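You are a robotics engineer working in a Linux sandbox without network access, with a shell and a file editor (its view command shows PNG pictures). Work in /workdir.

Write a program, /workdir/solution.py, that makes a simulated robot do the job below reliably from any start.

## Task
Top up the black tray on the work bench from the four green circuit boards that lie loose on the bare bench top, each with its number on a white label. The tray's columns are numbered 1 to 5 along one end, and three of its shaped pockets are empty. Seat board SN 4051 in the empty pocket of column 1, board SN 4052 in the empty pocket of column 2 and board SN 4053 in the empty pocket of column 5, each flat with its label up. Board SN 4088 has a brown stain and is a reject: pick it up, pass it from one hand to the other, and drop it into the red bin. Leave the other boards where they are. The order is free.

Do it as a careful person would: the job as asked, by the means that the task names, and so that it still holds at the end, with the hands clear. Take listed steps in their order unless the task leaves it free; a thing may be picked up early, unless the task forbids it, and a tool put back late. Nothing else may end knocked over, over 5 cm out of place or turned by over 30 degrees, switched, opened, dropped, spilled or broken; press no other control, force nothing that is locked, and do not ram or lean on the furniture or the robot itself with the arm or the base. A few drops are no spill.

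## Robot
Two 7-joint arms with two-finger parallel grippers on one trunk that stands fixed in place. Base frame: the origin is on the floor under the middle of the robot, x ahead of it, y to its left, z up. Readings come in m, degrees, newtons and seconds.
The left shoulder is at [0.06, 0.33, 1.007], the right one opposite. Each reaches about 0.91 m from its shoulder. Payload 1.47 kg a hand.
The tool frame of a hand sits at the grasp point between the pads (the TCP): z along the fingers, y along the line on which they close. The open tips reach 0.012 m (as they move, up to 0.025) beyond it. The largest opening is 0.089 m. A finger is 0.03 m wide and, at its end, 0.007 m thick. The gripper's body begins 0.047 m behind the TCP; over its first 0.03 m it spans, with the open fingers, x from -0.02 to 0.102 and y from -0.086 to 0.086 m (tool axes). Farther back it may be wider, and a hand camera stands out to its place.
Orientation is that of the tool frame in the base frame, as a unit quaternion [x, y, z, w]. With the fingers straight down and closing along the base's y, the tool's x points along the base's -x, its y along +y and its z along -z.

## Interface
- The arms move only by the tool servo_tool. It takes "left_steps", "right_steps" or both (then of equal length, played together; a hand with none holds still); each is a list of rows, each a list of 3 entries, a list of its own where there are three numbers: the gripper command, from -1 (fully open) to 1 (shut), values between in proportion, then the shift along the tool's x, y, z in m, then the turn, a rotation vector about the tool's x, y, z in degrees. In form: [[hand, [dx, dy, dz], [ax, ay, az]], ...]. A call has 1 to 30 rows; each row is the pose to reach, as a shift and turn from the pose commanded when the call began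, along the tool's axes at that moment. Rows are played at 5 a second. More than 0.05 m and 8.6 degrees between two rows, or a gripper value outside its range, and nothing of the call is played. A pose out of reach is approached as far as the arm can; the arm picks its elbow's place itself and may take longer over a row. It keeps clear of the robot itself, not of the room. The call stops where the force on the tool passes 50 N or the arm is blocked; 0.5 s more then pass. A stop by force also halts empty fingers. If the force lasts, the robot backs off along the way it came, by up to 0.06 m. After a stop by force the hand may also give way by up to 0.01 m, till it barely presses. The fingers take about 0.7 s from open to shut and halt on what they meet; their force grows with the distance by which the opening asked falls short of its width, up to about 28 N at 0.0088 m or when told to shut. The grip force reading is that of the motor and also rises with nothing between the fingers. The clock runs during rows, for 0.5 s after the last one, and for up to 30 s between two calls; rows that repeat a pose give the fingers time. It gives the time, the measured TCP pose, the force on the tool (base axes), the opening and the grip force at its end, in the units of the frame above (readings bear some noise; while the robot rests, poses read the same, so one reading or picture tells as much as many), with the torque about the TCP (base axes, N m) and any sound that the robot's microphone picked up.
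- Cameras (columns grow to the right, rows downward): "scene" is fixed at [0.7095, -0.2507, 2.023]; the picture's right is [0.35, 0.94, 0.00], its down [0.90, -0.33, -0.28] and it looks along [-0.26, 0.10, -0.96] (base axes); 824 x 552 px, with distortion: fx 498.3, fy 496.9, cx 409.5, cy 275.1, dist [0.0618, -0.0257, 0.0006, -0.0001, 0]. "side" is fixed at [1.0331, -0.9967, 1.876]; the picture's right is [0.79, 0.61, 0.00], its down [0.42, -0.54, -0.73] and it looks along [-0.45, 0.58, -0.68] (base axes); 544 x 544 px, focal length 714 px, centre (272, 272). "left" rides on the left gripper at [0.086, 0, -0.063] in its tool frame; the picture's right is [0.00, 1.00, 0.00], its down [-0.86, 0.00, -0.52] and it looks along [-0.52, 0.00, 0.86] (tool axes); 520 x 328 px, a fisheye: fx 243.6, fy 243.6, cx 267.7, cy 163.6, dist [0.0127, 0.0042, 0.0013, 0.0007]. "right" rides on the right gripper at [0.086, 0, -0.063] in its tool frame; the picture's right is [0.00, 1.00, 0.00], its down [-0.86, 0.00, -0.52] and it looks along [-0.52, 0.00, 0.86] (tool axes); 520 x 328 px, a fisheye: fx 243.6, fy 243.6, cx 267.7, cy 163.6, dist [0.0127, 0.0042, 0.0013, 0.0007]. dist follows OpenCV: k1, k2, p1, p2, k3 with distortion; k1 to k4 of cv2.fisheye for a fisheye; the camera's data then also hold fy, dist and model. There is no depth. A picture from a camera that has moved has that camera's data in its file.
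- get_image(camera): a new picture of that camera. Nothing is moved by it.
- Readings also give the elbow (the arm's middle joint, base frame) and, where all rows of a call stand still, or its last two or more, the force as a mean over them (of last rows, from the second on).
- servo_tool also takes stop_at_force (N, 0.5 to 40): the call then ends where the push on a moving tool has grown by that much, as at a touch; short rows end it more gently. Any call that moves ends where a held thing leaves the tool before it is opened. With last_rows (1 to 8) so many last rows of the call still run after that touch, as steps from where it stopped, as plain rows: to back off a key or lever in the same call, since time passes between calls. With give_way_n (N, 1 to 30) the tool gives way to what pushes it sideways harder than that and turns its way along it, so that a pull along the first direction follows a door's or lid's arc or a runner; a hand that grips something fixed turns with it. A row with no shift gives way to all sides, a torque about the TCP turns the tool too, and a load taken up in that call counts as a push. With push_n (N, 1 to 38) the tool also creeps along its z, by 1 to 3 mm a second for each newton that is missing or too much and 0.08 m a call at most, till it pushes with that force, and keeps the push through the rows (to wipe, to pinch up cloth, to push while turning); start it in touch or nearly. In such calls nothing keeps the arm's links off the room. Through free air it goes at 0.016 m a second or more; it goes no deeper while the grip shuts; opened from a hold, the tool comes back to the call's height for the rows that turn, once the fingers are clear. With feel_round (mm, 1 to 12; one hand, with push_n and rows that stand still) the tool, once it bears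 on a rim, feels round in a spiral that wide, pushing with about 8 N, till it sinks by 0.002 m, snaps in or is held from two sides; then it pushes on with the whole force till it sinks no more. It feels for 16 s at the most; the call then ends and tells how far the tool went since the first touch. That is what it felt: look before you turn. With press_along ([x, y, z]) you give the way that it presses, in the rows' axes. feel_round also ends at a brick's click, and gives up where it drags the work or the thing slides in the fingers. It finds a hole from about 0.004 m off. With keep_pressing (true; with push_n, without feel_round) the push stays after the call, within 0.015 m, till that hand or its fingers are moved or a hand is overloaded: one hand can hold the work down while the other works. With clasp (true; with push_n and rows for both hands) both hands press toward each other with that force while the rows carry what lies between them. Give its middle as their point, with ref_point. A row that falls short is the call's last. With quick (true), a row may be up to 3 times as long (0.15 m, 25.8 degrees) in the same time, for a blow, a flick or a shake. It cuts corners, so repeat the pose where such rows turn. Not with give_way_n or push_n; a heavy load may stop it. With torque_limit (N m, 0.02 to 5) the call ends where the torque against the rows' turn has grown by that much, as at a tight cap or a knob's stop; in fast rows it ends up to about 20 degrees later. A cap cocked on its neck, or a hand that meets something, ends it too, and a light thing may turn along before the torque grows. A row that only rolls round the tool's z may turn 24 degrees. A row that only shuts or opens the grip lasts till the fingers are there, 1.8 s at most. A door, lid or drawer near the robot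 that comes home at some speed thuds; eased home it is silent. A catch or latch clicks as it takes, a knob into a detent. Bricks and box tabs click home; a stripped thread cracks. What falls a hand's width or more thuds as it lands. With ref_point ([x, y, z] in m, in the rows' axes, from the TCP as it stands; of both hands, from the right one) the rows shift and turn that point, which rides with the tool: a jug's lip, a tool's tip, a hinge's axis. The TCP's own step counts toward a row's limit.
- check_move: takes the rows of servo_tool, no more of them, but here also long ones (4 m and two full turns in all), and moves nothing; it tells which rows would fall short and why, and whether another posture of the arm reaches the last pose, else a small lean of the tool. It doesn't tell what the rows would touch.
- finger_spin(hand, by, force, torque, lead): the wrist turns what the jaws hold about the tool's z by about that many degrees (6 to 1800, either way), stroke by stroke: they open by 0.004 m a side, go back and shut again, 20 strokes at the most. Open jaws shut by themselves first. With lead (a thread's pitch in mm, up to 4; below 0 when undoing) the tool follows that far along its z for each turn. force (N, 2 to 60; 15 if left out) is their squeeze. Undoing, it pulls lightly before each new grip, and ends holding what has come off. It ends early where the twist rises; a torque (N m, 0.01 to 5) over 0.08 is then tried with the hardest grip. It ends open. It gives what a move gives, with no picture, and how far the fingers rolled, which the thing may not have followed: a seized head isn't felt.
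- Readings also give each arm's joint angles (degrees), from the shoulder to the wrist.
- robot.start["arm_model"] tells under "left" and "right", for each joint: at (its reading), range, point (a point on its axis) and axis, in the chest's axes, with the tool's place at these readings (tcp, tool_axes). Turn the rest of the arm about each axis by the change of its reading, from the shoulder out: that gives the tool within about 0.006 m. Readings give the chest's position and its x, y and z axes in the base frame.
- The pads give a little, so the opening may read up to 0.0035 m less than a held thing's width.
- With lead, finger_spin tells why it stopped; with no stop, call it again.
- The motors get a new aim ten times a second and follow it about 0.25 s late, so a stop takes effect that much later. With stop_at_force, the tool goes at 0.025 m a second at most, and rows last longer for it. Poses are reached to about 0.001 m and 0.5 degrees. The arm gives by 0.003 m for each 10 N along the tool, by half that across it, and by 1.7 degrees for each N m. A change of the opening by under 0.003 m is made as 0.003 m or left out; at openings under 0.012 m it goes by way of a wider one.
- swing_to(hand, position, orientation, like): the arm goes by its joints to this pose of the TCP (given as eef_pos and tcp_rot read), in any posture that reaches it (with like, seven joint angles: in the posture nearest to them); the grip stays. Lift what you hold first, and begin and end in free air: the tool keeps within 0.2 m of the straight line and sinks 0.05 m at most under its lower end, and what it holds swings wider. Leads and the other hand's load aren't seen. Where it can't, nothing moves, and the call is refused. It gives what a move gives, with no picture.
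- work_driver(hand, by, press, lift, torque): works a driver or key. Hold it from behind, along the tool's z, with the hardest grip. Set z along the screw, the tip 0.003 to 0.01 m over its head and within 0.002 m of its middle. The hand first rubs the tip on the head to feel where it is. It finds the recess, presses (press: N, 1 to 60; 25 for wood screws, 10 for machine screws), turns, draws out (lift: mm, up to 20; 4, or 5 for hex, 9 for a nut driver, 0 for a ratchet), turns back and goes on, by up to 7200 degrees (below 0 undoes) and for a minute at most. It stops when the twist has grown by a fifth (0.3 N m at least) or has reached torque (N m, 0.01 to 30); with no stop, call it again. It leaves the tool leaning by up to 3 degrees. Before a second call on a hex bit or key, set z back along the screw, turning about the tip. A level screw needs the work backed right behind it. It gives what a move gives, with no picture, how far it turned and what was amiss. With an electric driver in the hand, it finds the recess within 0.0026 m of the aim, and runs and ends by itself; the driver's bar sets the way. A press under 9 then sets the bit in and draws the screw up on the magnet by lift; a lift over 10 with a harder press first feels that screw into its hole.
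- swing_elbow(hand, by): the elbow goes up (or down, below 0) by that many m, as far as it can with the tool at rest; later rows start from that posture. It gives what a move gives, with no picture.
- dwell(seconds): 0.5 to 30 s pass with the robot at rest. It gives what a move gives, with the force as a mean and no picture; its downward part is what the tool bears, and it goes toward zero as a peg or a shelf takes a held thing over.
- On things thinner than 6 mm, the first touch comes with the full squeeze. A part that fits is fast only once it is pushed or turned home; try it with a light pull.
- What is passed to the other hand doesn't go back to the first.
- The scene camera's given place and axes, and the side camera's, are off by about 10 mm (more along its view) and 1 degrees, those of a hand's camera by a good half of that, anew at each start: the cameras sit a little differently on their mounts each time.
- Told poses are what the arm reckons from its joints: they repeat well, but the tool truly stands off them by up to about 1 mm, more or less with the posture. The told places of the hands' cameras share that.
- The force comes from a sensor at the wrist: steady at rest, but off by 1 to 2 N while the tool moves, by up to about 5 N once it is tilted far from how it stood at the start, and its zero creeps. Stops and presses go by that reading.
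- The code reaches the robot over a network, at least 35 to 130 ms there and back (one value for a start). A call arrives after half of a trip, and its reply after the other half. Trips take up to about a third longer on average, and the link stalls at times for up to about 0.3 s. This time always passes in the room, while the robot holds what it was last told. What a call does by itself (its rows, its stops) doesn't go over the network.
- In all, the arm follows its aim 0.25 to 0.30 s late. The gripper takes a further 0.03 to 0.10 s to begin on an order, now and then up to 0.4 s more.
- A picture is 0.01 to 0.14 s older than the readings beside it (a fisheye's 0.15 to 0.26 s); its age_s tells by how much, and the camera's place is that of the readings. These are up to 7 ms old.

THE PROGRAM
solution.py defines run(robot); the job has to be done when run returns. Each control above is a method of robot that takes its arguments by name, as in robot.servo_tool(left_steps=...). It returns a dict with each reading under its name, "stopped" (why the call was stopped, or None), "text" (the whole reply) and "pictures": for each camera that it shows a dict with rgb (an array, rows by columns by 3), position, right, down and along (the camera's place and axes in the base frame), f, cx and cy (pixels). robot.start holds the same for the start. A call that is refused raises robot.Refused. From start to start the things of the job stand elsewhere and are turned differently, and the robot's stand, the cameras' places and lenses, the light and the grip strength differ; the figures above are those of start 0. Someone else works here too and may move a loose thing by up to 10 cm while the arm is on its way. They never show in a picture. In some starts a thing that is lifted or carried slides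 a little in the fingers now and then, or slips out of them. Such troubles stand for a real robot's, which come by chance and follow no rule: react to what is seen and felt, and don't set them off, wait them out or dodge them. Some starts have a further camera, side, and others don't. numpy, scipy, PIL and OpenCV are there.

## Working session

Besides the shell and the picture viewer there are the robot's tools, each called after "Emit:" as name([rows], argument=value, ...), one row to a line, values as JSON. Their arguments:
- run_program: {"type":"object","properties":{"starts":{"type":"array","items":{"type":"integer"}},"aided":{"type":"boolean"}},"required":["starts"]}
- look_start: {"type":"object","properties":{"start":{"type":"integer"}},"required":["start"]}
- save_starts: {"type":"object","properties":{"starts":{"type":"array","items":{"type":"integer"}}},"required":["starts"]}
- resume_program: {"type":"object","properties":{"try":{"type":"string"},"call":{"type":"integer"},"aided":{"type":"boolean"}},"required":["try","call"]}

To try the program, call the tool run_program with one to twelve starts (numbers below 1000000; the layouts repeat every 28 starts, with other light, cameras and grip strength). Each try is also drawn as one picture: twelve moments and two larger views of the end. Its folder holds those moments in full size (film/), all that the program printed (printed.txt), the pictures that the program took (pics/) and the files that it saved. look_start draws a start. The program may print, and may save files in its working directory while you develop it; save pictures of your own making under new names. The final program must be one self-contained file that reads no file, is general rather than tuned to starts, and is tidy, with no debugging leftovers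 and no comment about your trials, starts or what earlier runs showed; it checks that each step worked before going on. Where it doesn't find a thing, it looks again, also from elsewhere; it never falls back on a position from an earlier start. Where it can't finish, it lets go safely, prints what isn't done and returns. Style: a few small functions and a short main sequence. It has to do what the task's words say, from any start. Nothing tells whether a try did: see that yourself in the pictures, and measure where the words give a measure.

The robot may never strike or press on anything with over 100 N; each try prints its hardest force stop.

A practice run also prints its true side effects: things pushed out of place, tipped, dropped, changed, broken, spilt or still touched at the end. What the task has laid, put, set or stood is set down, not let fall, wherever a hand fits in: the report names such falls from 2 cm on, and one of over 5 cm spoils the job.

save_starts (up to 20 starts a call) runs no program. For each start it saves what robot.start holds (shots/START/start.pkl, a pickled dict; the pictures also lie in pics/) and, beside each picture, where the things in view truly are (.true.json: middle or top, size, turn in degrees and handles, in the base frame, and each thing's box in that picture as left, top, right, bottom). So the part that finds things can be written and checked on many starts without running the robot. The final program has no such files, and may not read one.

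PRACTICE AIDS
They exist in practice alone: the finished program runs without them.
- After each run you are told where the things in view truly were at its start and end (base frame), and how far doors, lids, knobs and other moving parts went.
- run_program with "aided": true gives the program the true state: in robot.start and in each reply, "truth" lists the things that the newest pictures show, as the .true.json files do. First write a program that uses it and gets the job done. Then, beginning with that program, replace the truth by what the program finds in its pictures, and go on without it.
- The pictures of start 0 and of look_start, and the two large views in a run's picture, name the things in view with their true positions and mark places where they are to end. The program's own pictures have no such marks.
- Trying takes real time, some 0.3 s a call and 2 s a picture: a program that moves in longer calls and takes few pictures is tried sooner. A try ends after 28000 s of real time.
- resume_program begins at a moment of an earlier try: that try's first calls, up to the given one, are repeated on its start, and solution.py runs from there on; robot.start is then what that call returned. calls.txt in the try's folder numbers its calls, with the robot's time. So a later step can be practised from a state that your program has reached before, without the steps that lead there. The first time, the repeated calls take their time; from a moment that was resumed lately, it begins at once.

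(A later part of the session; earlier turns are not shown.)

```bash
cd /workdir && sed -n 420,860p solution.py
```

```text
@functools.cache
def hand_points(opening):
    """Points all over the hand, and close together on the slanted outer edges of the fingers' links."""
    blocks = hand_blocks(opening)
    one, other = np.triu_indices(8, 1)
    between = [blocks[:, one] * k + blocks[:, other] * (1 - k) for k in (0.3, 0.7)]
    slants = np.linspace(blocks[2:4, 1::4], blocks[2:4, 2::4], 12)
    return np.vstack([points.reshape(-1, 3) for points in (blocks, *between, slants)])


BOARD_EDGES, BACK_EDGES, TRAY_EDGES = board_edges(), back_edges(), tray_edges()


# ---------------------------------------------------------------- seeing

class View:
    """A picture, its colour cast taken out, with its camera."""

    def __init__(self, picture):
        self.lens = picture
        self.camera = frame_of(*(picture[key] for key in ("right", "down", "along", "position")))
        rgb = picture["rgb"].astype(np.float32)
        light = rgb.mean(2)
        bright = (light > np.percentile(light, 50)) & (rgb.max(2) < 250)
        cast = np.median(rgb[bright] / light[bright, None], 0)
        self.rgb = rgb / (cast * np.percentile(light, 90)).astype(np.float32)
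        self.clear = np.ones(light.shape, np.uint8)
        if picture.get("model") == "fisheye":
            rows, columns = np.indices(light.shape)
            self.clear[np.hypot(columns - picture["cx"], rows - picture["cy"]) > 1.02 * picture["f"]] = 0

    def project(self, points):
        x, y, z = np.moveaxis(carry(inv(self.camera), points), -1, 0)
        lens = self.lens
        k = lens.get("dist", np.zeros(5))
        if lens.get("model") == "fisheye":
            off = np.hypot(x, y) + 1e-9
            angle = np.arctan2(off, z)
            scale = angle * np.polyval([*k[::-1], 1], angle ** 2) / off
            u, v = x * scale, y * scale
        else:
            x, y = x / z, y / z
            square = x * x + y * y
            scale = np.polyval([k[4], k[1], k[0], 1], np.minimum(square, 1.5))
            u = x * scale + 2 * k[2] * x * y + k[3] * (square + 2 * x * x)
            v = y * scale + 2 * k[3] * x * y + k[2] * (square + 2 * y * y)
        return np.stack([lens["cx"] + lens["f"] * u, lens["cy"] + lens.get("fy", lens["f"]) * v], -1)

    def hide(self, frame, blocks):
        """Marks what these blocks cover as unseen."""
        for block in blocks:
            hull = cv2.convexHull(self.project(carry(frame, block)).round().astype(np.int32))
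            cv2.fillConvexPoly(self.clear, hull, 0)
            cv2.polylines(self.clear, [hull], True, 0, 5)

    def sample(self, pixels):
        """Colours at a grid of pixels, and whether they are seen."""
        pixels = pixels.astype(np.float32)
        seen = cv2.remap(self.clear, pixels, None, cv2.INTER_NEAREST) > 0
        return cv2.remap(self.rgb, pixels, None, cv2.INTER_CUBIC), seen

    def faces(self, frame):
        return carry(inv(frame), self.camera[:3, 3])[2] > 0

    def sees(self, points):
        return self.sample(self.project(points)[None])[1][0]

    def flat(self, frame, half, cell):
        """The picture as it lies on the frame's plane: columns along its x, rows along its y."""
        strips = batches(grid_points(half, cell), 100)
        return self.sample(np.vstack([np.float32(self.project(carry(frame, strip))) for strip in strips]))

    def edge_offsets(self, model, frame, reach):
        """For each edge point: its pixel normal, how far along it the edge is seen, its strength, whether in view."""
        at, ahead, outside = (self.project(carry(frame, model[:, 0] + 0.001 * way))
                              for way in (0, model[:, 1], model[:, 2]))
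        along = (ahead - at) / norm(ahead - at, axis=1, keepdims=True)
        normal = along[:, ::-1] * [1, -1]
        size = ((outside - at) * normal).sum(1)
        normal *= np.sign(size)[:, None]
        steps = np.arange(-reach - 2, reach + 2.1, 0.5)
        line = at[:, None] + steps[:, None] * normal[:, None]
        colours = sum(self.sample(line + side * along[:, None])[0] for side in (-1, 0, 1)) / 3
        rise = np.gradient(gaussian_filter1d((colours @ model[:, 3, :, None])[..., 0], 1.5, mode="nearest"), axis=1)
        best = 3 + (rise * np.exp(-0.25 * (steps / reach) ** 2))[:, 3:-3].argmax(1)
        before, peak, after = (rise[np.arange(len(at)), best + k] for k in (-1, 0, 1))
        offset = steps[best] + np.clip(0.25 * (after - before) / np.maximum(2 * peak - before - after, 1e-6), -0.5, 0.5)
        return normal, offset, peak, self.sample(at[None])[1][0] & (np.abs(size) > 0.2)

    def fit(self, model, guess, slack, reaches=(6, 4, 2.5, 2)):
        """The pose near the guess at which the model's edges lie on the picture's, and the share that do.

        slack: how far the guess may be off along (mm) and about (degrees) its axes."""
        def placed(change):
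            return guess @ pose(change[:3] / 1000, change[3:])

        change = np.zeros(6)
        prior = np.diag(1 / np.square(slack))
        for reach in reaches:
            normal, offset, strength, seen = self.edge_offsets(model, placed(change), reach)
            if seen.sum() < 20:
                return guess, 0.0
            across = [(self.project(carry(placed(change + nudge), model[:, 0])) * normal).sum(1)
                      for nudge in np.vstack([np.zeros(6), 0.1 * np.eye(6)])]
            slope = (np.array(across[1:]) - across[0]).T / 0.1
            trust = seen * np.clip(strength / 0.012 - 0.25, 0, 1)
            step = np.zeros(6)
            for width in np.geomspace(reach, reach / 4, 8):
                weight = trust / (1 + ((offset - slope @ step) / width) ** 2) ** 2
                step = np.linalg.solve((slope.T * weight) @ slope + prior, (slope.T * weight) @ offset - prior @ change)
            change = change + step
        return placed(change), (trust * (np.abs(offset - slope @ step) < 0.9)).sum() / seen.sum()


def blur(picture, width):
    return cv2.GaussianBlur(picture, (0, 0), width)


@functools.cache
def board_templates(cell, step, label_side):
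    """A board at each turn: its greenness, its brightness, and what it covers."""
    middle, half = 150, round(0.057 / cell)
    top = np.zeros((2 * middle + 1, 2 * middle + 1, 3), np.float32)
    parts = [(corners, (0, light, 1)) for corners, _, light in PARTS.values() if label_side]
    for corners, colour in [(OUTLINE, (1, 0.65, 1)), *parts]:
        cv2.fillPoly(top, [np.round(2 * np.array(corners) + middle).astype(np.int32)], colour)
    top = blur(top, 1600 * cell)
    turned = []
    for turn in range(0, 360, step):
        warp = cv2.getRotationMatrix2D((middle, middle), -turn, 0.0005 / cell)
        warp[:, 2] += half - middle
        turned.append(cv2.warpAffine(top, warp, (2 * half + 1, 2 * half + 1)))
    green, light, cover = np.moveaxis(turned, -1, 0)
    return green, light / np.maximum(cover, 0.01), cover


def likeness(picture, corners, templates, weights):
    """Weighted correlation of each template with the picture's patches that have these top left corners."""
    windows = np.lib.stride_tricks.sliding_window_view(picture, templates[0].shape)
    templates, weights = (np.reshape(stack, (len(stack), -1)) for stack in (templates, weights))
    weights = weights / weights.sum(1, keepdims=True)
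    templates = templates - (templates * weights).sum(1, keepdims=True)
    scores, contrast = [], (np.square(templates) * weights).sum(1)
    for part in batches(corners, 1000):
        patches = windows[tuple(part.T)].reshape(-1, weights.shape[1])
        spread = np.square(patches) @ weights.T - np.square(patches @ weights.T)
        scores.append(patches @ (templates * weights).T / np.sqrt((spread + 2e-4) * contrast))
    return np.vstack(scores)


def spot_boards(view, plane, half, least=0.55):
    """Rough poses of the boards that lie on this plane round its origin, the clearest first."""
    cell, step = 0.003, 6
    green, light, cover = board_templates(cell, step, view.faces(plane))
    rim = len(cover[0]) // 2
    colours, seen = view.flat(plane @ pose(PCB * UP), np.ceil(np.divide(half, cell) + rim) * cell, cell / 2)
    colours = blur(colours * seen[..., None], 1)[::2, ::2]
    brightness = np.float32(colours @ LIGHT)
    greenness = np.float32(colours @ GREEN / (blur(brightness, 3) + 0.1))
    likely = blur(greenness, 5) - blur(greenness, 16) > 0.012
    likely &= cv2.dilate(blur(greenness, 3), np.ones((25, 25))) < 0.6
    corners = np.argwhere(likely[rim:-rim, rim:-rim])
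    scores = likeness(greenness, corners, green, [cv2.dilate(one, np.ones((5, 5))) for one in cover])
    if view.faces(plane):
        scores = np.minimum(scores, likeness(brightness, corners, light, cover ** 4))
    places = cell * (corners + rim - np.array(likely.shape) // 2) @ [(0, 1, 0), (1, 0, 0)]
    boards = []
    while len(places) and scores.max() > least:
        place, turn = np.unravel_index(scores.argmax(), scores.shape)
        boards.append(plane @ pose(places[place], turn * step * UP))
        scores[norm(places - places[place], axis=1) < 0.035] = 0
    return boards


def spot_tray(view, plane, half):
    """Rough pose of the tray, from the grid of its boards, whose size also corrects the camera's distance."""
    boards = spot_boards(view, plane, half)
    places = np.array([board[:3, 3] for board in boards])
    cells = np.array([cell[:3, 3] for cell in CELLS.values()])
    votes = []
    for board, cell in itertools.product(boards, CELLS.values()):
        expected = carry(board @ inv(cell), cells)
        apart = norm(expected[:, None] - places, axis=2)
        filled = apart.min(1) < 0.025
        votes.append((filled.sum() - 0.7 * (view.sees(expected) & ~filled).sum(), filled, apart.argmin(1)))
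    if not votes or max(vote[0] for vote in votes) < 4:
        raise Trouble("the tray is not in view")
    _, filled, nearest = max(votes, key=lambda vote: vote[0])
    warp, _ = cv2.estimateAffinePartial2D(cells[filled, :2].copy(), places[nearest[filled], :2].copy(),
                                          ransacReprojThreshold=0.012)
    middle = np.append(warp[:, 2], plane[2, 3])
    view.camera[:3, 3] = middle + (view.camera[:3, 3] - middle) / norm(warp[:, 0])
    return pose(middle, heading(warp) * UP)


def spot_bin(view, centre, half):
    """Pose of the red bin's foot, x along its length."""
    cell, turns = 0.003, np.arange(0, 180, 4)
    colours, seen = view.flat(pose(centre + BIN[2] * UP), half, cell)
    colours = blur(colours, 1)
    red = np.uint8(seen & (colours[..., 0] - colours[..., 1:].max(2) > 0.25 * colours[..., 0] + 0.03))
    red = np.float32(np.where(cv2.morphologyEx(red, cv2.MORPH_CLOSE, np.ones((25, 25))), 1, -1 * seen))
    around = grid_points((0.105, 0.105), cell)
    shapes = [np.float32(box_gap(around, pose(turn=turn * UP), BIN)[0] < 0) for turn in turns]
    scores = np.array([cv2.filter2D(red, -1, shape, borderType=cv2.BORDER_CONSTANT) for shape in shapes])
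    if scores.max() * cell ** 2 < 0.3 * BIN[0] * BIN[1]:
        raise Trouble("the red bin is not in view")
    turn, row, column = np.unravel_index(scores.argmax(), scores.shape)
    return pose(centre + cell * np.array([column - red.shape[1] // 2, row - red.shape[0] // 2, 0]), turns[turn] * UP)


def fit_tray(view, rough):
    """The pose of the tray near this one, from the pocket rims whose inner wall the camera sees."""
    toward = carry(inv(rough), view.camera[:3, 3]) - TRAY_EDGES[:, 0]
    rims = TRAY_EDGES[(toward * TRAY_EDGES[:, 2]).sum(1) < 0.15 * toward[:, 2]]
    for reach, enough in ((0, 0.8), (4, 0.7)):
        shifts = grid_points((reach, reach), 1).reshape(-1, 3) * (0.009, 0.012, 0)
        fits = [view.fit(rims, rough @ pose(shift), [8, 8, 15, 1, 1, 2], (10, 6, 4, 2.5, 2)) for shift in shifts]
        tray, share = max(fits, key=lambda fit: fit[1] - 40 * gap(rough, fit[0])[0] ** 2)
        if share > enough:
            return view.fit(rims, tray, [8, 8, 8, 1, 1, 2], (3, 2))[0]
    raise Trouble("the tray is not where it was expected")


def green_area(view, frame, half, least=0.15):
    """How many square centimetres of this rectangle are at least this green."""
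    colours, seen = view.flat(frame, half, 0.002)
    return 0.04 * (seen & (blur(colours, 1) @ GREEN > least * blur(colours, 1) @ LIGHT + 0.03)).sum()


def match_board(view, guess):
    """The board's pose near this guess that suits the picture best, and how well it does."""
    if view.faces(guess):
        board, _ = view.fit(BOARD_EDGES, guess, [5, 5, 6, 6, 6, 5], (14, 10, 6, 4, 2.5, 2))
        return view.fit(BOARD_EDGES, board, [5, 5, 5, 4, 4, 5], (3, 2))
    board, share = view.fit(BACK_EDGES, guess, [5, 5, 0.5, 0.5, 0.5, 5], (14, 10, 6, 4, 2.5, 2))
    patch = board @ pose((0.016, 0, 0)), (0.024, 0.024)
    return board, share * green_area(view, *patch, 0.07) / max(8, 0.04 * view.flat(*patch, 0.002)[1].sum()) - 0.15


def fit_board(view, guesses, least=0.5):
    """The pose of the board that the picture shows near one of these poses."""
    board, share = max((match_board(view, guess) for guess in guesses), key=lambda fit: fit[1])
    if share < least:
        raise Trouble("the board is not where it was expected")
    return board


def read_label(view, board):
    """For each number, how badly it fits the board's label and stain; a far view counts for little."""
    label, seen = view.flat(board @ pose((0.036, 0.0144, PCB), 90 * UP), (0.0052, 0.0031), 0.0001)
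    chip, chip_seen = view.flat(board @ pose((0.0123, 0.0031, 0.0026)), (0.004, 0.004), 0.001)
    stained = (chip[..., 0] - chip[..., 2]).mean() > 0.25 * chip.mean()
    weight = np.clip((0.19 - gap(view.camera, board @ pose((0.036, 0.0144, 0)))[0]) / 0.05, 0.2, 1)
    dark, misfits = np.float32(-label @ LIGHT), []
    for number in NUMBERS:
        ink = np.zeros(seen.shape, np.float32)
        strokes = [np.reshape(STROKES[digit], (-1, 2)) + (x, 31) for digit, x in zip(number[1:], (19, 52, 85))]
        cv2.polylines(ink, strokes, False, 1, 4)
        match = max(cv2.matchTemplate(dark, blur(ink, width)[5:-5, 12:-4], cv2.TM_CCOEFF_NORMED).max()
                    for width in (2.5, 3.5, 4.5, 6))
        misfits.append(seen.all() * weight * np.log(1 - match ** 2) + chip_seen.all() * (stained != (number == REJECT)))
    return np.array(misfits)


def empty_pockets(view, tray):
    """For each board that is to be seated, the cell of its column that shows no board."""
    pockets = {}
    for number, column in COLUMNS.items():
        places = [tray @ CELLS[row, column] @ pose((0.016, 0, 0)) for row in range(4)]
        empty = [row for row, place in enumerate(places)
                 if view.sees(place[None, :3, 3]) and green_area(view, place, (0.024, 0.024)) < 1.2]
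        if len(empty) != 1:
            raise Trouble(f"column {column} does not show one empty pocket")
        pockets[number] = empty[0], column
    return pockets


# ---------------------------------------------------------------- the bench

CLUTTER_HEIGHT, MAP_CELL, MAP_HALF = 0.1, 0.004, (0.52, 0.96)


def clearance(taken):
    """For each cell of a map, how far it lies from the taken ones, specks aside; negative inside them."""
    taken = cv2.morphologyEx(np.uint8(taken), cv2.MORPH_OPEN, np.ones((5, 5)))
    return MAP_CELL * (cv2.distanceTransform(1 - taken, cv2.DIST_L2, 5) - cv2.distanceTransform(taken, cv2.DIST_L2, 5))


class Bench:
    """What stands on the bench, as last seen."""

    def __init__(self):
        self.tray = self.ground = self.bin = self.clutter = self.last_place = None
        self.boards, self.pockets = [], {}

    @property
    def top(self):
        return self.tray[2, 3] - SEAT

    @property
    def foot(self):
        return self.tray @ pose((0.006, 0, -SEAT))

    def pocket(self, number):
        return self.tray @ CELLS[self.pockets[number]]

    def cell_of(self, board, slack=0.008):
        """The cell in whose pocket the board lies flat, if any."""
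        for cell, place in CELLS.items():
            off = carry(inv(self.tray @ place) @ board, BOARD_CORNERS[::2]) - BOARD_CORNERS[::2]
            if np.all(np.abs(off) < (slack + 0.004, slack + 0.004, slack)):
                return cell
        return None

    def update(self, view, tray):
        """Takes the bin, the boards on the bare top and all other things from a picture of the whole bench."""
        self.tray = tray
        self.ground = pose(tray[:3, 3] - SEAT * UP, heading(tray) * UP)
        self.bin = spot_bin(view, self.ground[:3, 3], (0.7, 0.7))
        self.boards = [board for board in spot_boards(view, self.ground, MAP_HALF)
                       if box_gap(board[:3, 3], self.foot, TRAY)[0] > 0]
        self.clutter = clearance(self.other_things(view))

    def other_things(self, view):
        """Map of where the top looks neither bare nor shaded, the known things aside."""
        colours, seen = view.flat(self.ground, MAP_HALF, MAP_CELL / 2)
        red, _, blue = cv2.split(np.log(blur(colours, 1.2)[::2, ::2].clip(0.03)))
        points = carry(self.ground, grid_points(MAP_HALF, MAP_CELL))
        unknown = cv2.erode(np.uint8(seen[::2, ::2]), np.ones((5, 5))) > 0
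        boards = [(board, BOARD, 0.012) for board in self.boards]
        for frame, size, margin in [(self.foot, TRAY, 0.03), (self.bin, BIN, 0.025), *boards]:
            unknown &= box_gap(points, frame, size)[0] > margin
        beside_tray = unknown & (box_gap(points, self.foot, (TRAY[0], TRAY[1] + 0.4, 0))[0] < 0)
        shade, tint = (value - np.percentile(value[beside_tray], 60) for value in (red, red - blue))
        sharp = cv2.morphologyEx(shade, cv2.MORPH_GRADIENT, np.ones((3, 3))) > 0.17
        taken = unknown & (sharp & (cv2.dilate(tint, np.ones((5, 5))) < 0.2) | (shade < -0.38) | (tint < -0.12))
        return cv2.morphologyEx(np.uint8(taken), cv2.MORPH_CLOSE, np.ones((21, 21)))

    def single_out(self, board):
        """Stops counting this board among the things that are in the way."""
        self.boards = [other for other in self.boards if gap(other, board)[0] > 0.04]
        beside = box_gap(carry(self.ground, grid_points(MAP_HALF, MAP_CELL)), board, BOARD)[0]
        self.clutter = clearance((self.clutter < 0) & (beside > 0.004))

    def gaps(self, points):
        """How far the points keep, sideways and upward, from the top, the tray's plate and walls, and each thing."""
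        on_map = carry(inv(self.ground), points)[..., :2].clip(np.negative(MAP_HALF), MAP_HALF)
        cells = ((on_map + MAP_HALF) / MAP_CELL).round().astype(int)
        height = points[..., 2] - self.top
        return np.array([(0 * height - 1, height),
                         box_gap(points, self.foot, (*TRAY[:2], SEAT + PLATE)),
                         box_gap(points, self.foot, TRAY, 0.012),
                         (self.clutter[cells[..., 1], cells[..., 0]], height - CLUTTER_HEIGHT),
                         box_gap(points, self.bin, BIN, 0.004),
                         *[box_gap(points, board, BOARD) for board in self.boards]])

    def low_way(self, tools, held, via):
        """The poses, shifted so that the held board goes by this point and just safely over what is in its way."""
        middles = (tools @ held)[:, :2, 3]
        corners = np.array([middles[0], middles[0] if via is None else via[:2], middles[-1]])
        far = np.cumsum([0, *norm(np.diff(corners, axis=0), axis=1) + 1e-6])
        way = [np.interp(np.linspace(0, far[-1], len(tools)), far, line) for line in corners.T]
        tools[:, :2, 3] += np.transpose(way) - middles
        lifts = np.zeros(len(tools)) - 1
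        for points, margin in ((hand_points(0.04), 0.012), (carry(held, BOARD_CORNERS), 0.028)):
            beside, above = self.gaps(carry_each(tools, points)).swapaxes(0, 1)
            lifts = np.maximum(lifts, np.where(beside < 0.018, margin - above, -1).max((0, 2)))
        lifts[[0, -1]] = lifts[[0, -1]].clip(0)
        steps = np.arange(len(tools))
        tools[:, 2, 3] = (tools[:, 2, 3] + lifts - 0.006 * np.abs(steps - steps[:, None])).max(1)
        return tools

    def tightness(self, points):
        """For each set of points, a cost that grows as it nears anything; what is only roughly known counts more."""
        gaps = self.gaps(points).max(1).min(-1)
        room = np.minimum(gaps[2], (gaps[4:].min(0) + 0.003) / 4)
        unsure = np.interp(gaps[3], (-0.02, -0.001, 0.003, 0.015), (24, 15, 4, 0), left=np.inf)
        return np.where((room > 0.0005) & (gaps[0] > -0.005) & (gaps[1] > -0.002), (0.003 / room) ** 2 + unsure, np.inf)

    def blindness(self, boards, grips):
        """For each board pose and grip, a cost for how much of the board is hidden from the hand's camera."""
        way = np.linspace(0.1, 0.7, 7)[:, None, None, None]
        lines = way * carry_each(grips, [CAMERA]) + (1 - way) * (BOARD_CORNERS[4::2] * 0.9)
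        return 6 * (self.gaps(carry_each(boards, lines))[2:].max(1).min((0, 2)) < 0).mean(-1)

    def planes(self, at):
        """Planes near this point on which a board may lie: flat, upside down, or leaning on the tray's wall."""
        x, y, _ = carry(inv(self.foot), at)
        levels = [pose((*at[:2], self.top + height)) for height in (0, SEAT + PLATE, BIN[2])]
        wall = self.foot @ pose((x, np.sign(y) * (TRAY[1] / 2 - 0.006), TRAY[2]), -90 * np.sign(y) * UP + 90 * UP)
        slopes = [wall @ pose(turn=(tilt, 0, 0)) for tilt in (-70, -55, -40, 20, 35, 50)]
        return levels + [level @ pose(0.011 * UP, (180, 0, 0)) for level in levels[:2]] + slopes

    def loose_board(self, view, at, open_cells):
        """The board near this point that the picture shows best, leaving out those in pockets other than these."""
        fits = [match_board(view, guess) for plane in self.planes(at) if view.faces(plane) == (plane[2, 2] > 0)
                for guess in spot_boards(view, plane, (0.14, 0.14), 0.4)]
        fits += [(self.tray @ place, 0.75) for cell, place in CELLS.items() if cell not in open_cells]
        counted, found = [], []
        for board, share in sorted(fits, key=lambda fit: -fit[1]):
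            ends = view.project(carry(board, [(-0.04, 0, 0), (0.04, 0, 0)]))
            if share > 0.52 and all(np.abs(ends - other).max() > 14 for other in counted):
                counted.append(ends)
                if self.cell_of(board, 0.011) in (None, *open_cells) and spot_boards(view, board, (0.003, 0.003), 0.5):
                    found.append((board, share - 3 * norm((board[:3, 3] - at)[:2])))
        return max(found, key=lambda fit: fit[1])[0] if found else None

    def free_places(self, board, distances):
        """Level poses round this board, on its support and away from the bench's edge, each with the room round it."""
        support = self.top + (SEAT + PLATE) * (box_gap(board[:3, 3], self.foot, TRAY)[0] < -0.006)
        places = np.array([(x, y, support) for distance in distances for x, y in disc(*board[:2, 3], distance)])
        beside, above = self.gaps(places + 0.002 * UP).swapaxes(0, 1)
        room = np.minimum(np.where(above < 0, beside, 1).min(0), TRAY[0] / 2 - carry(inv(self.foot), places)[:, 0])
        return [(pose(places[k]), room[k]) for k in np.argsort(-room) if room[k] > 0.02]

    def refit_bin(self, view):
        """Measures the bin anew, unless its place is mostly hidden."""
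        if view.flat(self.bin @ pose(BIN[2] * UP), np.divide(BIN[:2], 2), 0.01)[1].mean() > 0.3:
            self.bin = spot_bin(view, self.bin[:3, 3], (0.22, 0.22))

    def in_bin(self, view):
        """Whether the picture shows a board inside the bin and not across its rim."""
        self.refit_bin(view)
        rim = self.bin @ pose(BIN[2] * UP)
        inside, around = (green_area(view, rim, np.divide(BIN[:2], 2) + margin) for margin in (0.002, 0.016))
        return inside > 3 and around - inside < 1


# ---------------------------------------------------------------- grips

def tips_at(point, yaw, lean, opening):
    """Tool pose that puts the finger tips on this point; as it leans more, their lower corner."""
    corner = -0.015 * np.sign(lean)
    shift = corner * max(0, 1 - abs(lean) / 45) ** 2
    tips = pose(point) @ pointing_down(yaw) @ pose((shift, 0, 0), (0, lean, 0))
    return tips @ pose((-corner, 0, -tip_reach(opening)))


def aimed(at, distance, yaw, lean):
```

```bash
cd /workdir && sed -n 860,1280p solution.py
```

```text
def aimed(at, distance, yaw, lean):
    """Tool pose whose camera has this point at that distance, a little above the middle of its picture."""
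    turned = pointing_down(yaw, lean)
    return pose(at - carry(turned, CAMERA + distance * np.array([-0.326, 0, 0.946]))) @ turned


def stances(places, yaws, pitches):
    """Board poses over each place, turned and pitched, with their lowest corner at its height."""
    turns = [pose(turn=yaw * UP) @ pose(turn=(0, pitch, 0)) for yaw in yaws for pitch in pitches]
    standing = [pose(-carry(turn, BOARD_CORNERS)[:, 2].min() * UP) @ turn for turn in turns]
    return np.array([place @ stance for place in places for stance in standing])


# Ways to hold a board: the tool's pose on it, the width between the fingers, and a cost.
# The least lean is that at which the hand's camera still sees enough of the board.
CONNECTOR_GRIPS = [(tips_at((*CONNECTOR, height), yaw, lean, width), width, cost + shallow + (lean / 25) ** 2)
                   for yaw, width, least, cost in ((0, 0.035, -30, 0), (90, 0.018, -30, 1),
                                                   (-90, 0.018, -30, 1), (180, 0.035, 0, 2))
                   for lean in range(least, 50, 10) for height, shallow in ((0.007, 0), (0.0095, 3))]
UNDERSIDE_GRIPS = [(pose(turn=(180, 0, 0)) @ tips_at(point, yaw, 55, width), width, 0)
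                   for point, yaw, width in (((0.024, 0, -0.009), 180, 0.058), ((-0.026, 0.0095, -0.009), 0, 0.039))]
EDGE_GRIP = pose((0.012 + tip_reach(BOARD[1]), 0, 0.001)) @ pointing_down(180, 90)


# ---------------------------------------------------------------- the job

Plan = collections.namedtuple("Plan", "cost arm board grip width goal")

# Joint angles of a parked arm from which it comes back over the bench with its elbow up.
PARKED_POSTURE = np.array([-30, -35, -37, 104, -21, 104, 24])

# Where on and round the tray to look for a board that the overview does not show.
SEARCH_PATTERN = [(0.12, -0.1), (0.12, 0.1), (0.16, -0.3), (-0.05, 0.3),
                  (0.16, -0.55), (-0.05, 0.1), (0.16, 0.3), (-0.15, 0.45)]


class Job:
    """The steps of the job, and what is still to do."""

    def __init__(self, robot):
        readings = dict(robot.start)
        self.robot, self.bench = robot, Bench()
        self.arms = [Arm(robot, readings, self.bench, name) for name in ("left", "right")]
        self.todo, self.places, self.setbacks, self.passed_to = set(NUMBERS), [], 0, None
        self.ahead, self.failed_surveys, self.tried_poses, self.chance = 0, 0, [], np.random.default_rng(0)

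    def other(self, arm):
        return self.arms[arm is self.arms[0]]

    def easiest(self, costs, what):
        """Index of the lowest cost; after setbacks, other good choices get their turn."""
        costs = np.array(costs) + self.chance.uniform(0, 0.3 * min(self.setbacks, 6), np.shape(costs))
        if not np.isfinite(costs).any():
            raise Trouble(f"there is no way to {what}")
        return np.unravel_index(costs.argmin(), costs.shape)

    def strain(self, arm, tools, openings):
        """For each tool pose, a cost for being tight, awkward or tried in vain; infinite where the hand cannot be."""
        shape, tools = np.shape(tools)[:-2], np.reshape(tools, (-1, 4, 4))
        hands = [carry(tool, hand_points(width)) for tool, width in zip(tools, np.broadcast_to(openings, shape).flat)]
        costs = self.bench.tightness(np.array(hands))
        costs += [3 * sum(near(tool, tried, 0.015, 25) for tried in self.tried_poses) for tool in tools]
        if np.isfinite(costs).any():
            costs[np.isfinite(costs)] += arm.effort(tools[np.isfinite(costs)])
        return costs.reshape(shape)

    def park(self, arm, spin=0):
        """Takes the arm aside, clear of the bench and of the scene camera's view, and undoes its elbow's drift."""
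        arm.travel(arm.placed(self.ahead - 90 * arm.sense, 0.33, BENCH_HEIGHT + 0.3, 0, 0, spin))
        posture = PARKED_POSTURE + arm.sense * np.array([self.ahead, 0, 0, 0, 0, 0, -spin])
        if abs(arm.read("joint angles")[0] - posture[0]) > 24:
            arm.swing_to(arm.tool, posture)

    def look_at(self, at, distances):
        """A picture of this point, taken by the handier camera from one of these distances."""
        views = [(distance, aimed(at, distance, yaw, lean))
                 for distance in distances for yaw in range(0, 360, 24) for lean in (-10, 0, 15, 30, 45)]
        distances, tools = zip(*[(distance, tool) for distance, tool in views
                                 if carry(tool, hand_points(OPEN))[:, 2].min() > at[2] + 0.02])
        costs = [self.strain(arm, tools, OPEN) + (10 * np.array(distances)) ** 4
                 + [1.5 * far + abs(spin) / 400 for _, far, *_, spin in map(arm.polar, tools)] for arm in self.arms]
        side, choice = self.easiest(costs, "look there")
        arm = self.arms[side]
        self.park(self.other(arm))
        if arm.grip > -1:
            arm.set_opening(OPEN)
        arm.reach(tools[choice])
        return arm.look()

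    def overview(self, eye):
        """A picture of the whole bench, by this arm's camera or else the scene camera, and the tray's rough pose."""
        for arm in self.arms:
            for spin in (0, 60, -60, 120):
                if arm.gauged < 0.75 and arm.grip == -1:
                    self.park(arm, spin)
                    arm.look()
            self.park(arm)
        if eye:
            eye.set_opening(OPEN)
            eye.travel(eye.placed(self.ahead + 35 * eye.sense, 0.37, BENCH_HEIGHT + 0.35, 0, 0, 180 - 35 * eye.sense))
        view = eye.look() if eye else View(self.robot.get_image(camera="scene")["pictures"]["scene"])
        return view, spot_tray(view, pose((0.55, 0, BENCH_HEIGHT + SEAT)), (0.6, 0.95))

    def survey(self):
        """Finds the tray, its empty pockets and the bin, and lists the places where a loose board may lie."""
        bench, eye = self.bench, (None, None, *self.arms)[self.failed_surveys % 4]
        self.failed_surveys += 1
        view, rough = self.overview(eye)
        ahead = heading(rough @ pose(turn=180 * UP))
        if abs(ahead - self.ahead) > 8:
            self.ahead = ahead
            view, rough = self.overview(eye)
        bench.update(view, rough)
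        tray = fit_tray(self.look_at(carry(rough, (0.1, 0, 0)), [0.23]), rough)
        view.camera = tray @ inv(rough) @ view.camera
        bench.update(view, tray)
        bench.pockets = bench.pockets or empty_pockets(view, tray)
        if self.passed_to and self.binned():
            self.done(REJECT)
        seen = sorted((board[:3, 3] for board in bench.boards),
                      key=lambda at: box_gap(at, bench.foot, TRAY)[0] + self.chance.uniform(0, 0.02 * self.setbacks))
        elsewhere = carry(tray, [(x, y, 0) for x, y in SEARCH_PATTERN])
        self.places = [at for at in (bench.last_place, *seen, *elsewhere) if at is not None]
        bench.last_place, self.failed_surveys = None, 0

    def binned(self):
        return self.bench.in_bin(self.look_at(self.bench.bin[:3, 3] + BIN[2] * UP, [0.2]))

    def open_cells(self):
        return [cell for number, cell in self.bench.pockets.items() if number in self.todo]

    def done(self, number):
        self.todo.discard(number)
        self.bench.last_place = None
        if number == REJECT:
            self.passed_to = None

    def identify(self, board):
        """The board's exact pose from close by, and its number; none for a board in a pocket that is settled."""
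        misfits = np.array([0 if number in self.todo else 0.5 for number in NUMBERS])
        for _ in range(3):
            view = self.look_at(carry(board, (0.02, 0.004, 0)), (0.105, 0.12, 0.135, 0.15, 0.18))
            board = fit_board(view, [board])
            if self.bench.cell_of(board) not in (None, *self.open_cells()):
                return board, None
            misfits = misfits + read_label(view, board)
            if np.diff(np.sort(misfits))[0] > 0.15:
                return board, NUMBERS[misfits.argmin()]
            self.setbacks += 1
        raise Trouble("the label cannot be read")

    def drops(self):
        """Poses low in the bin in which to let the reject go, and their costs."""
        goals = stances([self.bench.bin @ pose(height * UP) for height in (0.02, 0.04, 0.065)], (0, 180), (0, -45, -65))
        return goals, np.repeat([0, 2, 6], 6)

    def meetings(self, taker):
        """Poses low over the tray in which this arm can take the board by its edges, and their costs."""
        places = [pose(carry(self.bench.tray, (x, y, PLATE + 0.03))) for x in (0.15, 0.07) for y in (-0.08, 0, 0.08)]
        goals = stances(places, (90 if taker.name == "left" else -90) + np.arange(-60, 61, 20), (-25, -45))
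        costs = self.strain(taker, goals @ EDGE_GRIP, OPEN) + taker.effort(goals @ EDGE_GRIP @ pose(-0.1 * UP))
        costs += 8 * np.maximum(0.62, [taker.polar(goal)[1] for goal in goals]) - 5
        costs += self.strain(taker, self.drops()[0] @ EDGE_GRIP, 0.068).min()
        return goals[np.argsort(costs)[:16]], np.sort(costs)[:16]

    def goals(self, arm, board, number):
        """Where this arm may take the board, and the costs; a board without a number lies upside down."""
        if number is None:
            places = [place for place, _ in self.bench.free_places(board, (0.04, 0.1))[:3]]
            return stances(places or [board], range(0, 360, 30), (-70, 70)), 0
        if number != REJECT:
            return np.array([self.bench.pocket(number) @ pose(0.008 * UP)]), 0
        return self.drops() if arm is self.passed_to else self.meetings(self.other(arm))

    def plan(self, arm, board, number, boards):
        """The best way for this arm to take the board from one of these poses, which come with costs."""
        grips, widths, costs = map(np.array, zip(*(CONNECTOR_GRIPS if number else UNDERSIDE_GRIPS)))
        if number == REJECT and arm is not self.passed_to:
            costs = np.where(carry_each(grips, hand_points(0.04))[..., 0].max(1) < 0.085, costs, np.inf)
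        poses, extra = map(np.array, zip(*boards))
        starts = self.strain(arm, poses[:, None] @ grips, widths + 0.016) + self.bench.blindness(poses, grips)
        starts += costs + extra[:, None]
        if not np.isfinite(starts).any():
            return Plan(np.inf, arm, *[None] * 4)
        good = np.argsort(starts.min(0))[:12 if number == REJECT else None]
        goals, costs = self.goals(arm, board, number)
        ends = self.strain(arm, goals @ grips[good, None], widths[good, None] + 0.01) + costs
        totals = starts[:, good, None] + ends + self.bench.blindness(goals, grips[good]).T
        start, grip, goal = self.easiest(totals.clip(max=99), "take the board")
        return Plan(totals[start, grip, goal], arm, poses[start], grips[good[grip]], widths[good[grip]], goals[goal])

    def hover(self, arm, board, grip, opening):
        """Brings the hand over its place on the board, and gives the board's pose as seen from there."""
        self.tried_poses.append(board @ grip)
        self.park(self.other(arm))
        arm.travel(board @ grip)
        arm.set_opening(opening)
        arm.reach(pose(0.025 * UP) @ board @ grip)
        seen = fit_board(arm.look(), [board])
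        if not near(board, seen, 0.01, 10):
            raise Trouble("the board is not where it was expected")
        return seen

    def slide(self, board, goal, worth=np.inf):
        """Slides the board to the goal under a finger tip, if that is worth its cost; tells whether it did."""
        at = carry(board, (0.006, 0.004, 0.004 * (board[2, 2] > 0)))
        tools = np.array([tips_at(at, yaw, lean, 0) for yaw in range(0, 360, 30) for lean in (0, -15, 15, 30, 48)])
        shift = pose(np.append(goal[:2, 3], board[2, 3]), (heading(goal) - heading(board)) * UP) @ pose(-board[:3, 3])
        costs = [self.strain(arm, [tools, shift @ tools], 0).max(0) + [0, 1, 1, 2, 4] * 12 for arm in self.arms]
        if np.min(costs) >= worth:
            return False
        side, choice = self.easiest(costs, "slide the board")
        arm, grip = self.arms[side], inv(board) @ tools[choice]
        tool = self.hover(arm, board, grip, 0) @ grip
        self.bench.last_place = goal[:3, 3]
        arm.move(pose(-0.015 * UP) @ tool, touch=3)
        arm.move(shift @ pose(-0.001 * UP) @ arm.tool, touch=12, push_n=6, press_along=(-arm.tool[2, :3]).tolist())
        arm.move(pose(0.03 * UP) @ arm.tool)
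        self.places.insert(0, goal[:3, 3])
        return True

    def make_room(self, board, number, arms, cost):
        """Slides a board that costs this much to take to a better place, if there is one; tells whether it did."""
        if number in COLUMNS and near(board, self.bench.pocket(number), 0.015, 15):
            return self.slide(board, self.bench.pocket(number))
        level = pose(turn=heading(board) * UP) @ (np.eye(4) if number else pose(0.011 * UP, (180, 0, 0)))
        places = [(place, 7 - 50 * min(room, 0.08) + 100 * max(0, min(arm.polar(place)[1] for arm in arms) - 0.8))
                  for place, room in self.bench.free_places(board, [0.045])]
        freed = [(place @ pose(turn=turn * UP) @ level, extra + abs(turn) / 30)
                 for place, extra in sorted(places, key=lambda pair: pair[1])[:4] for turn in (0, -35, 35)]
        if not freed:
            return False
        better = min((self.plan(arm, board, number, freed) for arm in arms), key=lambda plan: plan.cost)
        return better.cost <= cost and self.slide(board, better.board if better.cost < np.inf else freed[0][0], cost)

    def pick(self, plan):
        """Lifts the board as planned, and checks how it is held."""
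        arm = plan.arm
        board = self.hover(arm, plan.board, plan.grip, plan.width + 0.016)
        if not arm.move(board @ plan.grip, touch=4) and not near(arm.tool, board @ plan.grip, 0.003, 3):
            raise Trouble("the fingers met something")
        self.bench.last_place = board[:3, 3]
        arm.take(board, plan.width)
        self.tried_poses.pop()
        arm.move(pose(0.028 * UP) @ arm.tool)
        if board[2, 2] > 0:
            arm.check_hold()

    def draw_in(self, arm):
        """Takes a board that was lifted near the bench's edge inward, as far as there is room."""
        tray, tool = self.bench.tray, arm.tool
        for _ in np.arange(0.175, carry(inv(tray), (tool @ arm.held)[:3, 3])[0], 0.01):
            farther = pose(-0.01 * tray[:3, 0]) @ tool
            corners = carry_each([farther @ arm.held], BOARD_CORNERS)
            if np.isinf(self.strain(arm, [farther], 0.035) + self.bench.tightness(corners)):
                break
            tool = farther
        if not near(arm.tool, tool, 0.005, 1):
            arm.move(tool, touch=6)

    def convey(self, arm, goal):
        """Carries the board to above a pose over the tray, crossing the wall squarely."""
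        self.draw_in(arm)
        tray = self.bench.tray
        entry = carry(inv(tray), (arm.tool @ arm.held)[:3, 3]).clip((0, -0.13, 0), (0.168, 0.13, 0))
        arm.travel(goal @ inv(arm.held), carry(tray, entry))
        arm.refuge = arm.tool

    def align(self, arm, number):
        """Measures board and pocket in one picture; gives the board's pose and the camera's place, from the pocket."""
        view = arm.check_hold()
        view.hide(arm.tool @ arm.held, [BOARD_CORNERS])
        self.bench.tray = fit_tray(view, self.bench.tray)
        back = inv(self.bench.pocket(number))
        return back @ arm.tool @ arm.held, carry(back, view.camera[:3, 3])

    def seat(self, arm, number):
        """Lowers the board into its pocket till the finger tips meet the tray, and lets it go.

        If it lands on the rim, its height is known, and with that how far off it was seen."""
        def above(height):
            return self.bench.pocket(number) @ pose(height * UP - miss) @ inv(arm.held)

        miss = np.zeros(3)
        self.convey(arm, self.bench.pocket(number) @ pose(0.025 * UP))
        self.align(arm, number)
        for tries in range(8):
            arm.move(above(0.025), touch=4)
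            if not near(self.align(arm, number)[0], pose(0.025 * UP - miss), 0.0025, 2):
                continue
            bottom = above(PLATE - carry(inv(arm.held), hand_blocks(arm.read("opening")))[..., 2].min())
            arm.move(bottom, touch=3)
            if arm.tool[2, 3] < bottom[2, 3] + 0.0035:
                break
            board, camera = self.align(arm, number)
            ray = board[:3, 3] - camera
            miss = ray / ray[2] * np.clip(PLATE - carry(board, BOARD_CORNERS)[:, 2].min(), -0.003, 0.003)
            miss = (miss + self.chance.uniform(-0.0003, 0.0003, 3) * tries) * (1, 1, 0)
        else:
            raise Trouble(f"board SN {number} does not go into its pocket")
        arm.release()
        arm.move(pose(0.03 * UP) @ arm.tool)
        pocket = self.bench.pocket(number)
        board = fit_board(self.look_at(pocket[:3, 3], (0.135, 0.15, 0.18)), [pocket, pocket @ pose(0.008 * UP)])
        if self.bench.cell_of(board, 0.005) != self.bench.pockets[number]:
            raise Trouble(f"board SN {number} does not lie flat in its pocket")

    def hand_over(self, giver, meeting):
        """The other hand takes the board by its edges, from the label's end."""
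        taker = self.other(giver)
        self.convey(giver, meeting)
        taker.set_opening(OPEN)
        taker.travel(giver.tool @ giver.held @ EDGE_GRIP @ pose(-0.1 * UP))
        giver.check_hold()
        board = giver.tool @ giver.held
        taker.move(board @ EDGE_GRIP @ pose(-0.045 * UP))
        if not taker.move(board @ EDGE_GRIP, touch=5):
            raise Trouble("the taking hand met something")
        taker.take(board, BOARD[1])
        giver.release(0.016)
        if taker.read("opening") > BOARD[1] - 0.004:
            self.passed_to = taker
        giver.move(giver.tool @ pose(-0.05 * UP))
        self.park(giver)
        taker.check_hold()

    def discard(self, arm):
        """Lets the board go low inside the bin."""
        def low():
            goals, costs = self.drops()
            tools = goals @ inv(arm.held)
            costs = costs + self.strain(arm, tools, 0.068) + [gap(arm.tool, tool)[1] / 90 for tool in tools]
            return tools[self.easiest(costs, "reach the bin")]

        arm.travel(pose(0.07 * UP) @ low())
        view = arm.look()
        view.hide(arm.tool @ arm.held, [BOARD_CORNERS])
        self.bench.refit_bin(view)
        arm.reach(low())
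        arm.release()
        self.park(arm)
        if not self.binned():
            raise Trouble("the reject is not in the bin")

    def turn_over(self, arm, goal):
        """Stands the board on one end, leaning label up, and lets it lie down."""
        arm.travel(goal @ inv(arm.held))
        arm.move(pose(-0.01 * UP) @ goal @ inv(arm.held), touch=3)
        arm.release(0.05)
        arm.move(pose(0.05 * UP) @ arm.tool)
        self.places.insert(0, goal[:3, 3])

    def handle(self, board):
        """Takes one loose board a step further: frees it, turns it over, seats it or discards it."""
        bench = self.bench
        bench.single_out(board)
        board, number = self.identify(board) if board[2, 2] > 0 else (board, None)
        if bench.cell_of(board):
            return self.done(number) if bench.cell_of(board) == bench.pockets.get(number) else None
        arms = [self.passed_to] if self.passed_to and number not in COLUMNS else self.arms
        plan = min((self.plan(arm, board, number, [(board, 0)]) for arm in arms), key=lambda plan: plan.cost)
        if plan.cost > 8 and self.make_room(board, number, arms, plan.cost):
            return
        if plan.cost == np.inf:
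            raise Trouble("the board cannot be taken where it lies")
        self.pick(plan)
        if number is None:
            return self.turn_over(plan.arm, plan.goal)
        if number != REJECT:
            self.seat(plan.arm, number)
        else:
            if plan.arm is not self.passed_to:
                self.hand_over(plan.arm, plan.goal)
            self.discard(self.passed_to)
        self.done(number)

    def step(self):
        """Looks at the next place, and handles the board that lies there."""
        if not self.places:
            return self.survey()
        at = np.append(self.places.pop(0)[:2], self.bench.top + 0.03)
        board = self.bench.loose_board(self.look_at(at, [0.2]), at, self.open_cells())
        if board is not None and (REJECT in self.todo or box_gap(board[:3, 3], self.bench.bin, BIN)[0] > 0):
            self.handle(board)

    def let_go(self, arm):
        """Sets down a board that is still held, at the last safe place if it gets there, and lifts the hand clear."""
        self.attempt(lambda: arm.held is None or arm.travel(arm.refuge), tries=2)
        if arm.held is not None:
            arm.move(pose(-0.25 * UP) @ arm.tool, touch=3)
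        if arm.grip == 1:
            arm.release(0.012)
        self.park(arm)

    def clear_hands(self):
        for arm in sorted(self.arms, key=lambda arm: arm.held is not None):
            self.attempt(functools.partial(self.let_go, arm), tries=3)

    def attempt(self, action, tries=1):
        """Tells whether the action worked; each failure calls for a new survey."""
        for _ in range(tries):
            try:
                action()
                return True
            except (Trouble, self.robot.Refused) as trouble:
                print(f"Setback: {trouble}")
                self.places, self.setbacks = [], self.setbacks + 1
        return False


def run(robot):
    job = Job(robot)
    for _ in range(70):
        if job.todo and not job.attempt(job.step):
            job.clear_hands()
    job.clear_hands()
    for number in sorted(job.todo):
        print(f"Not done: board SN {number}")
```

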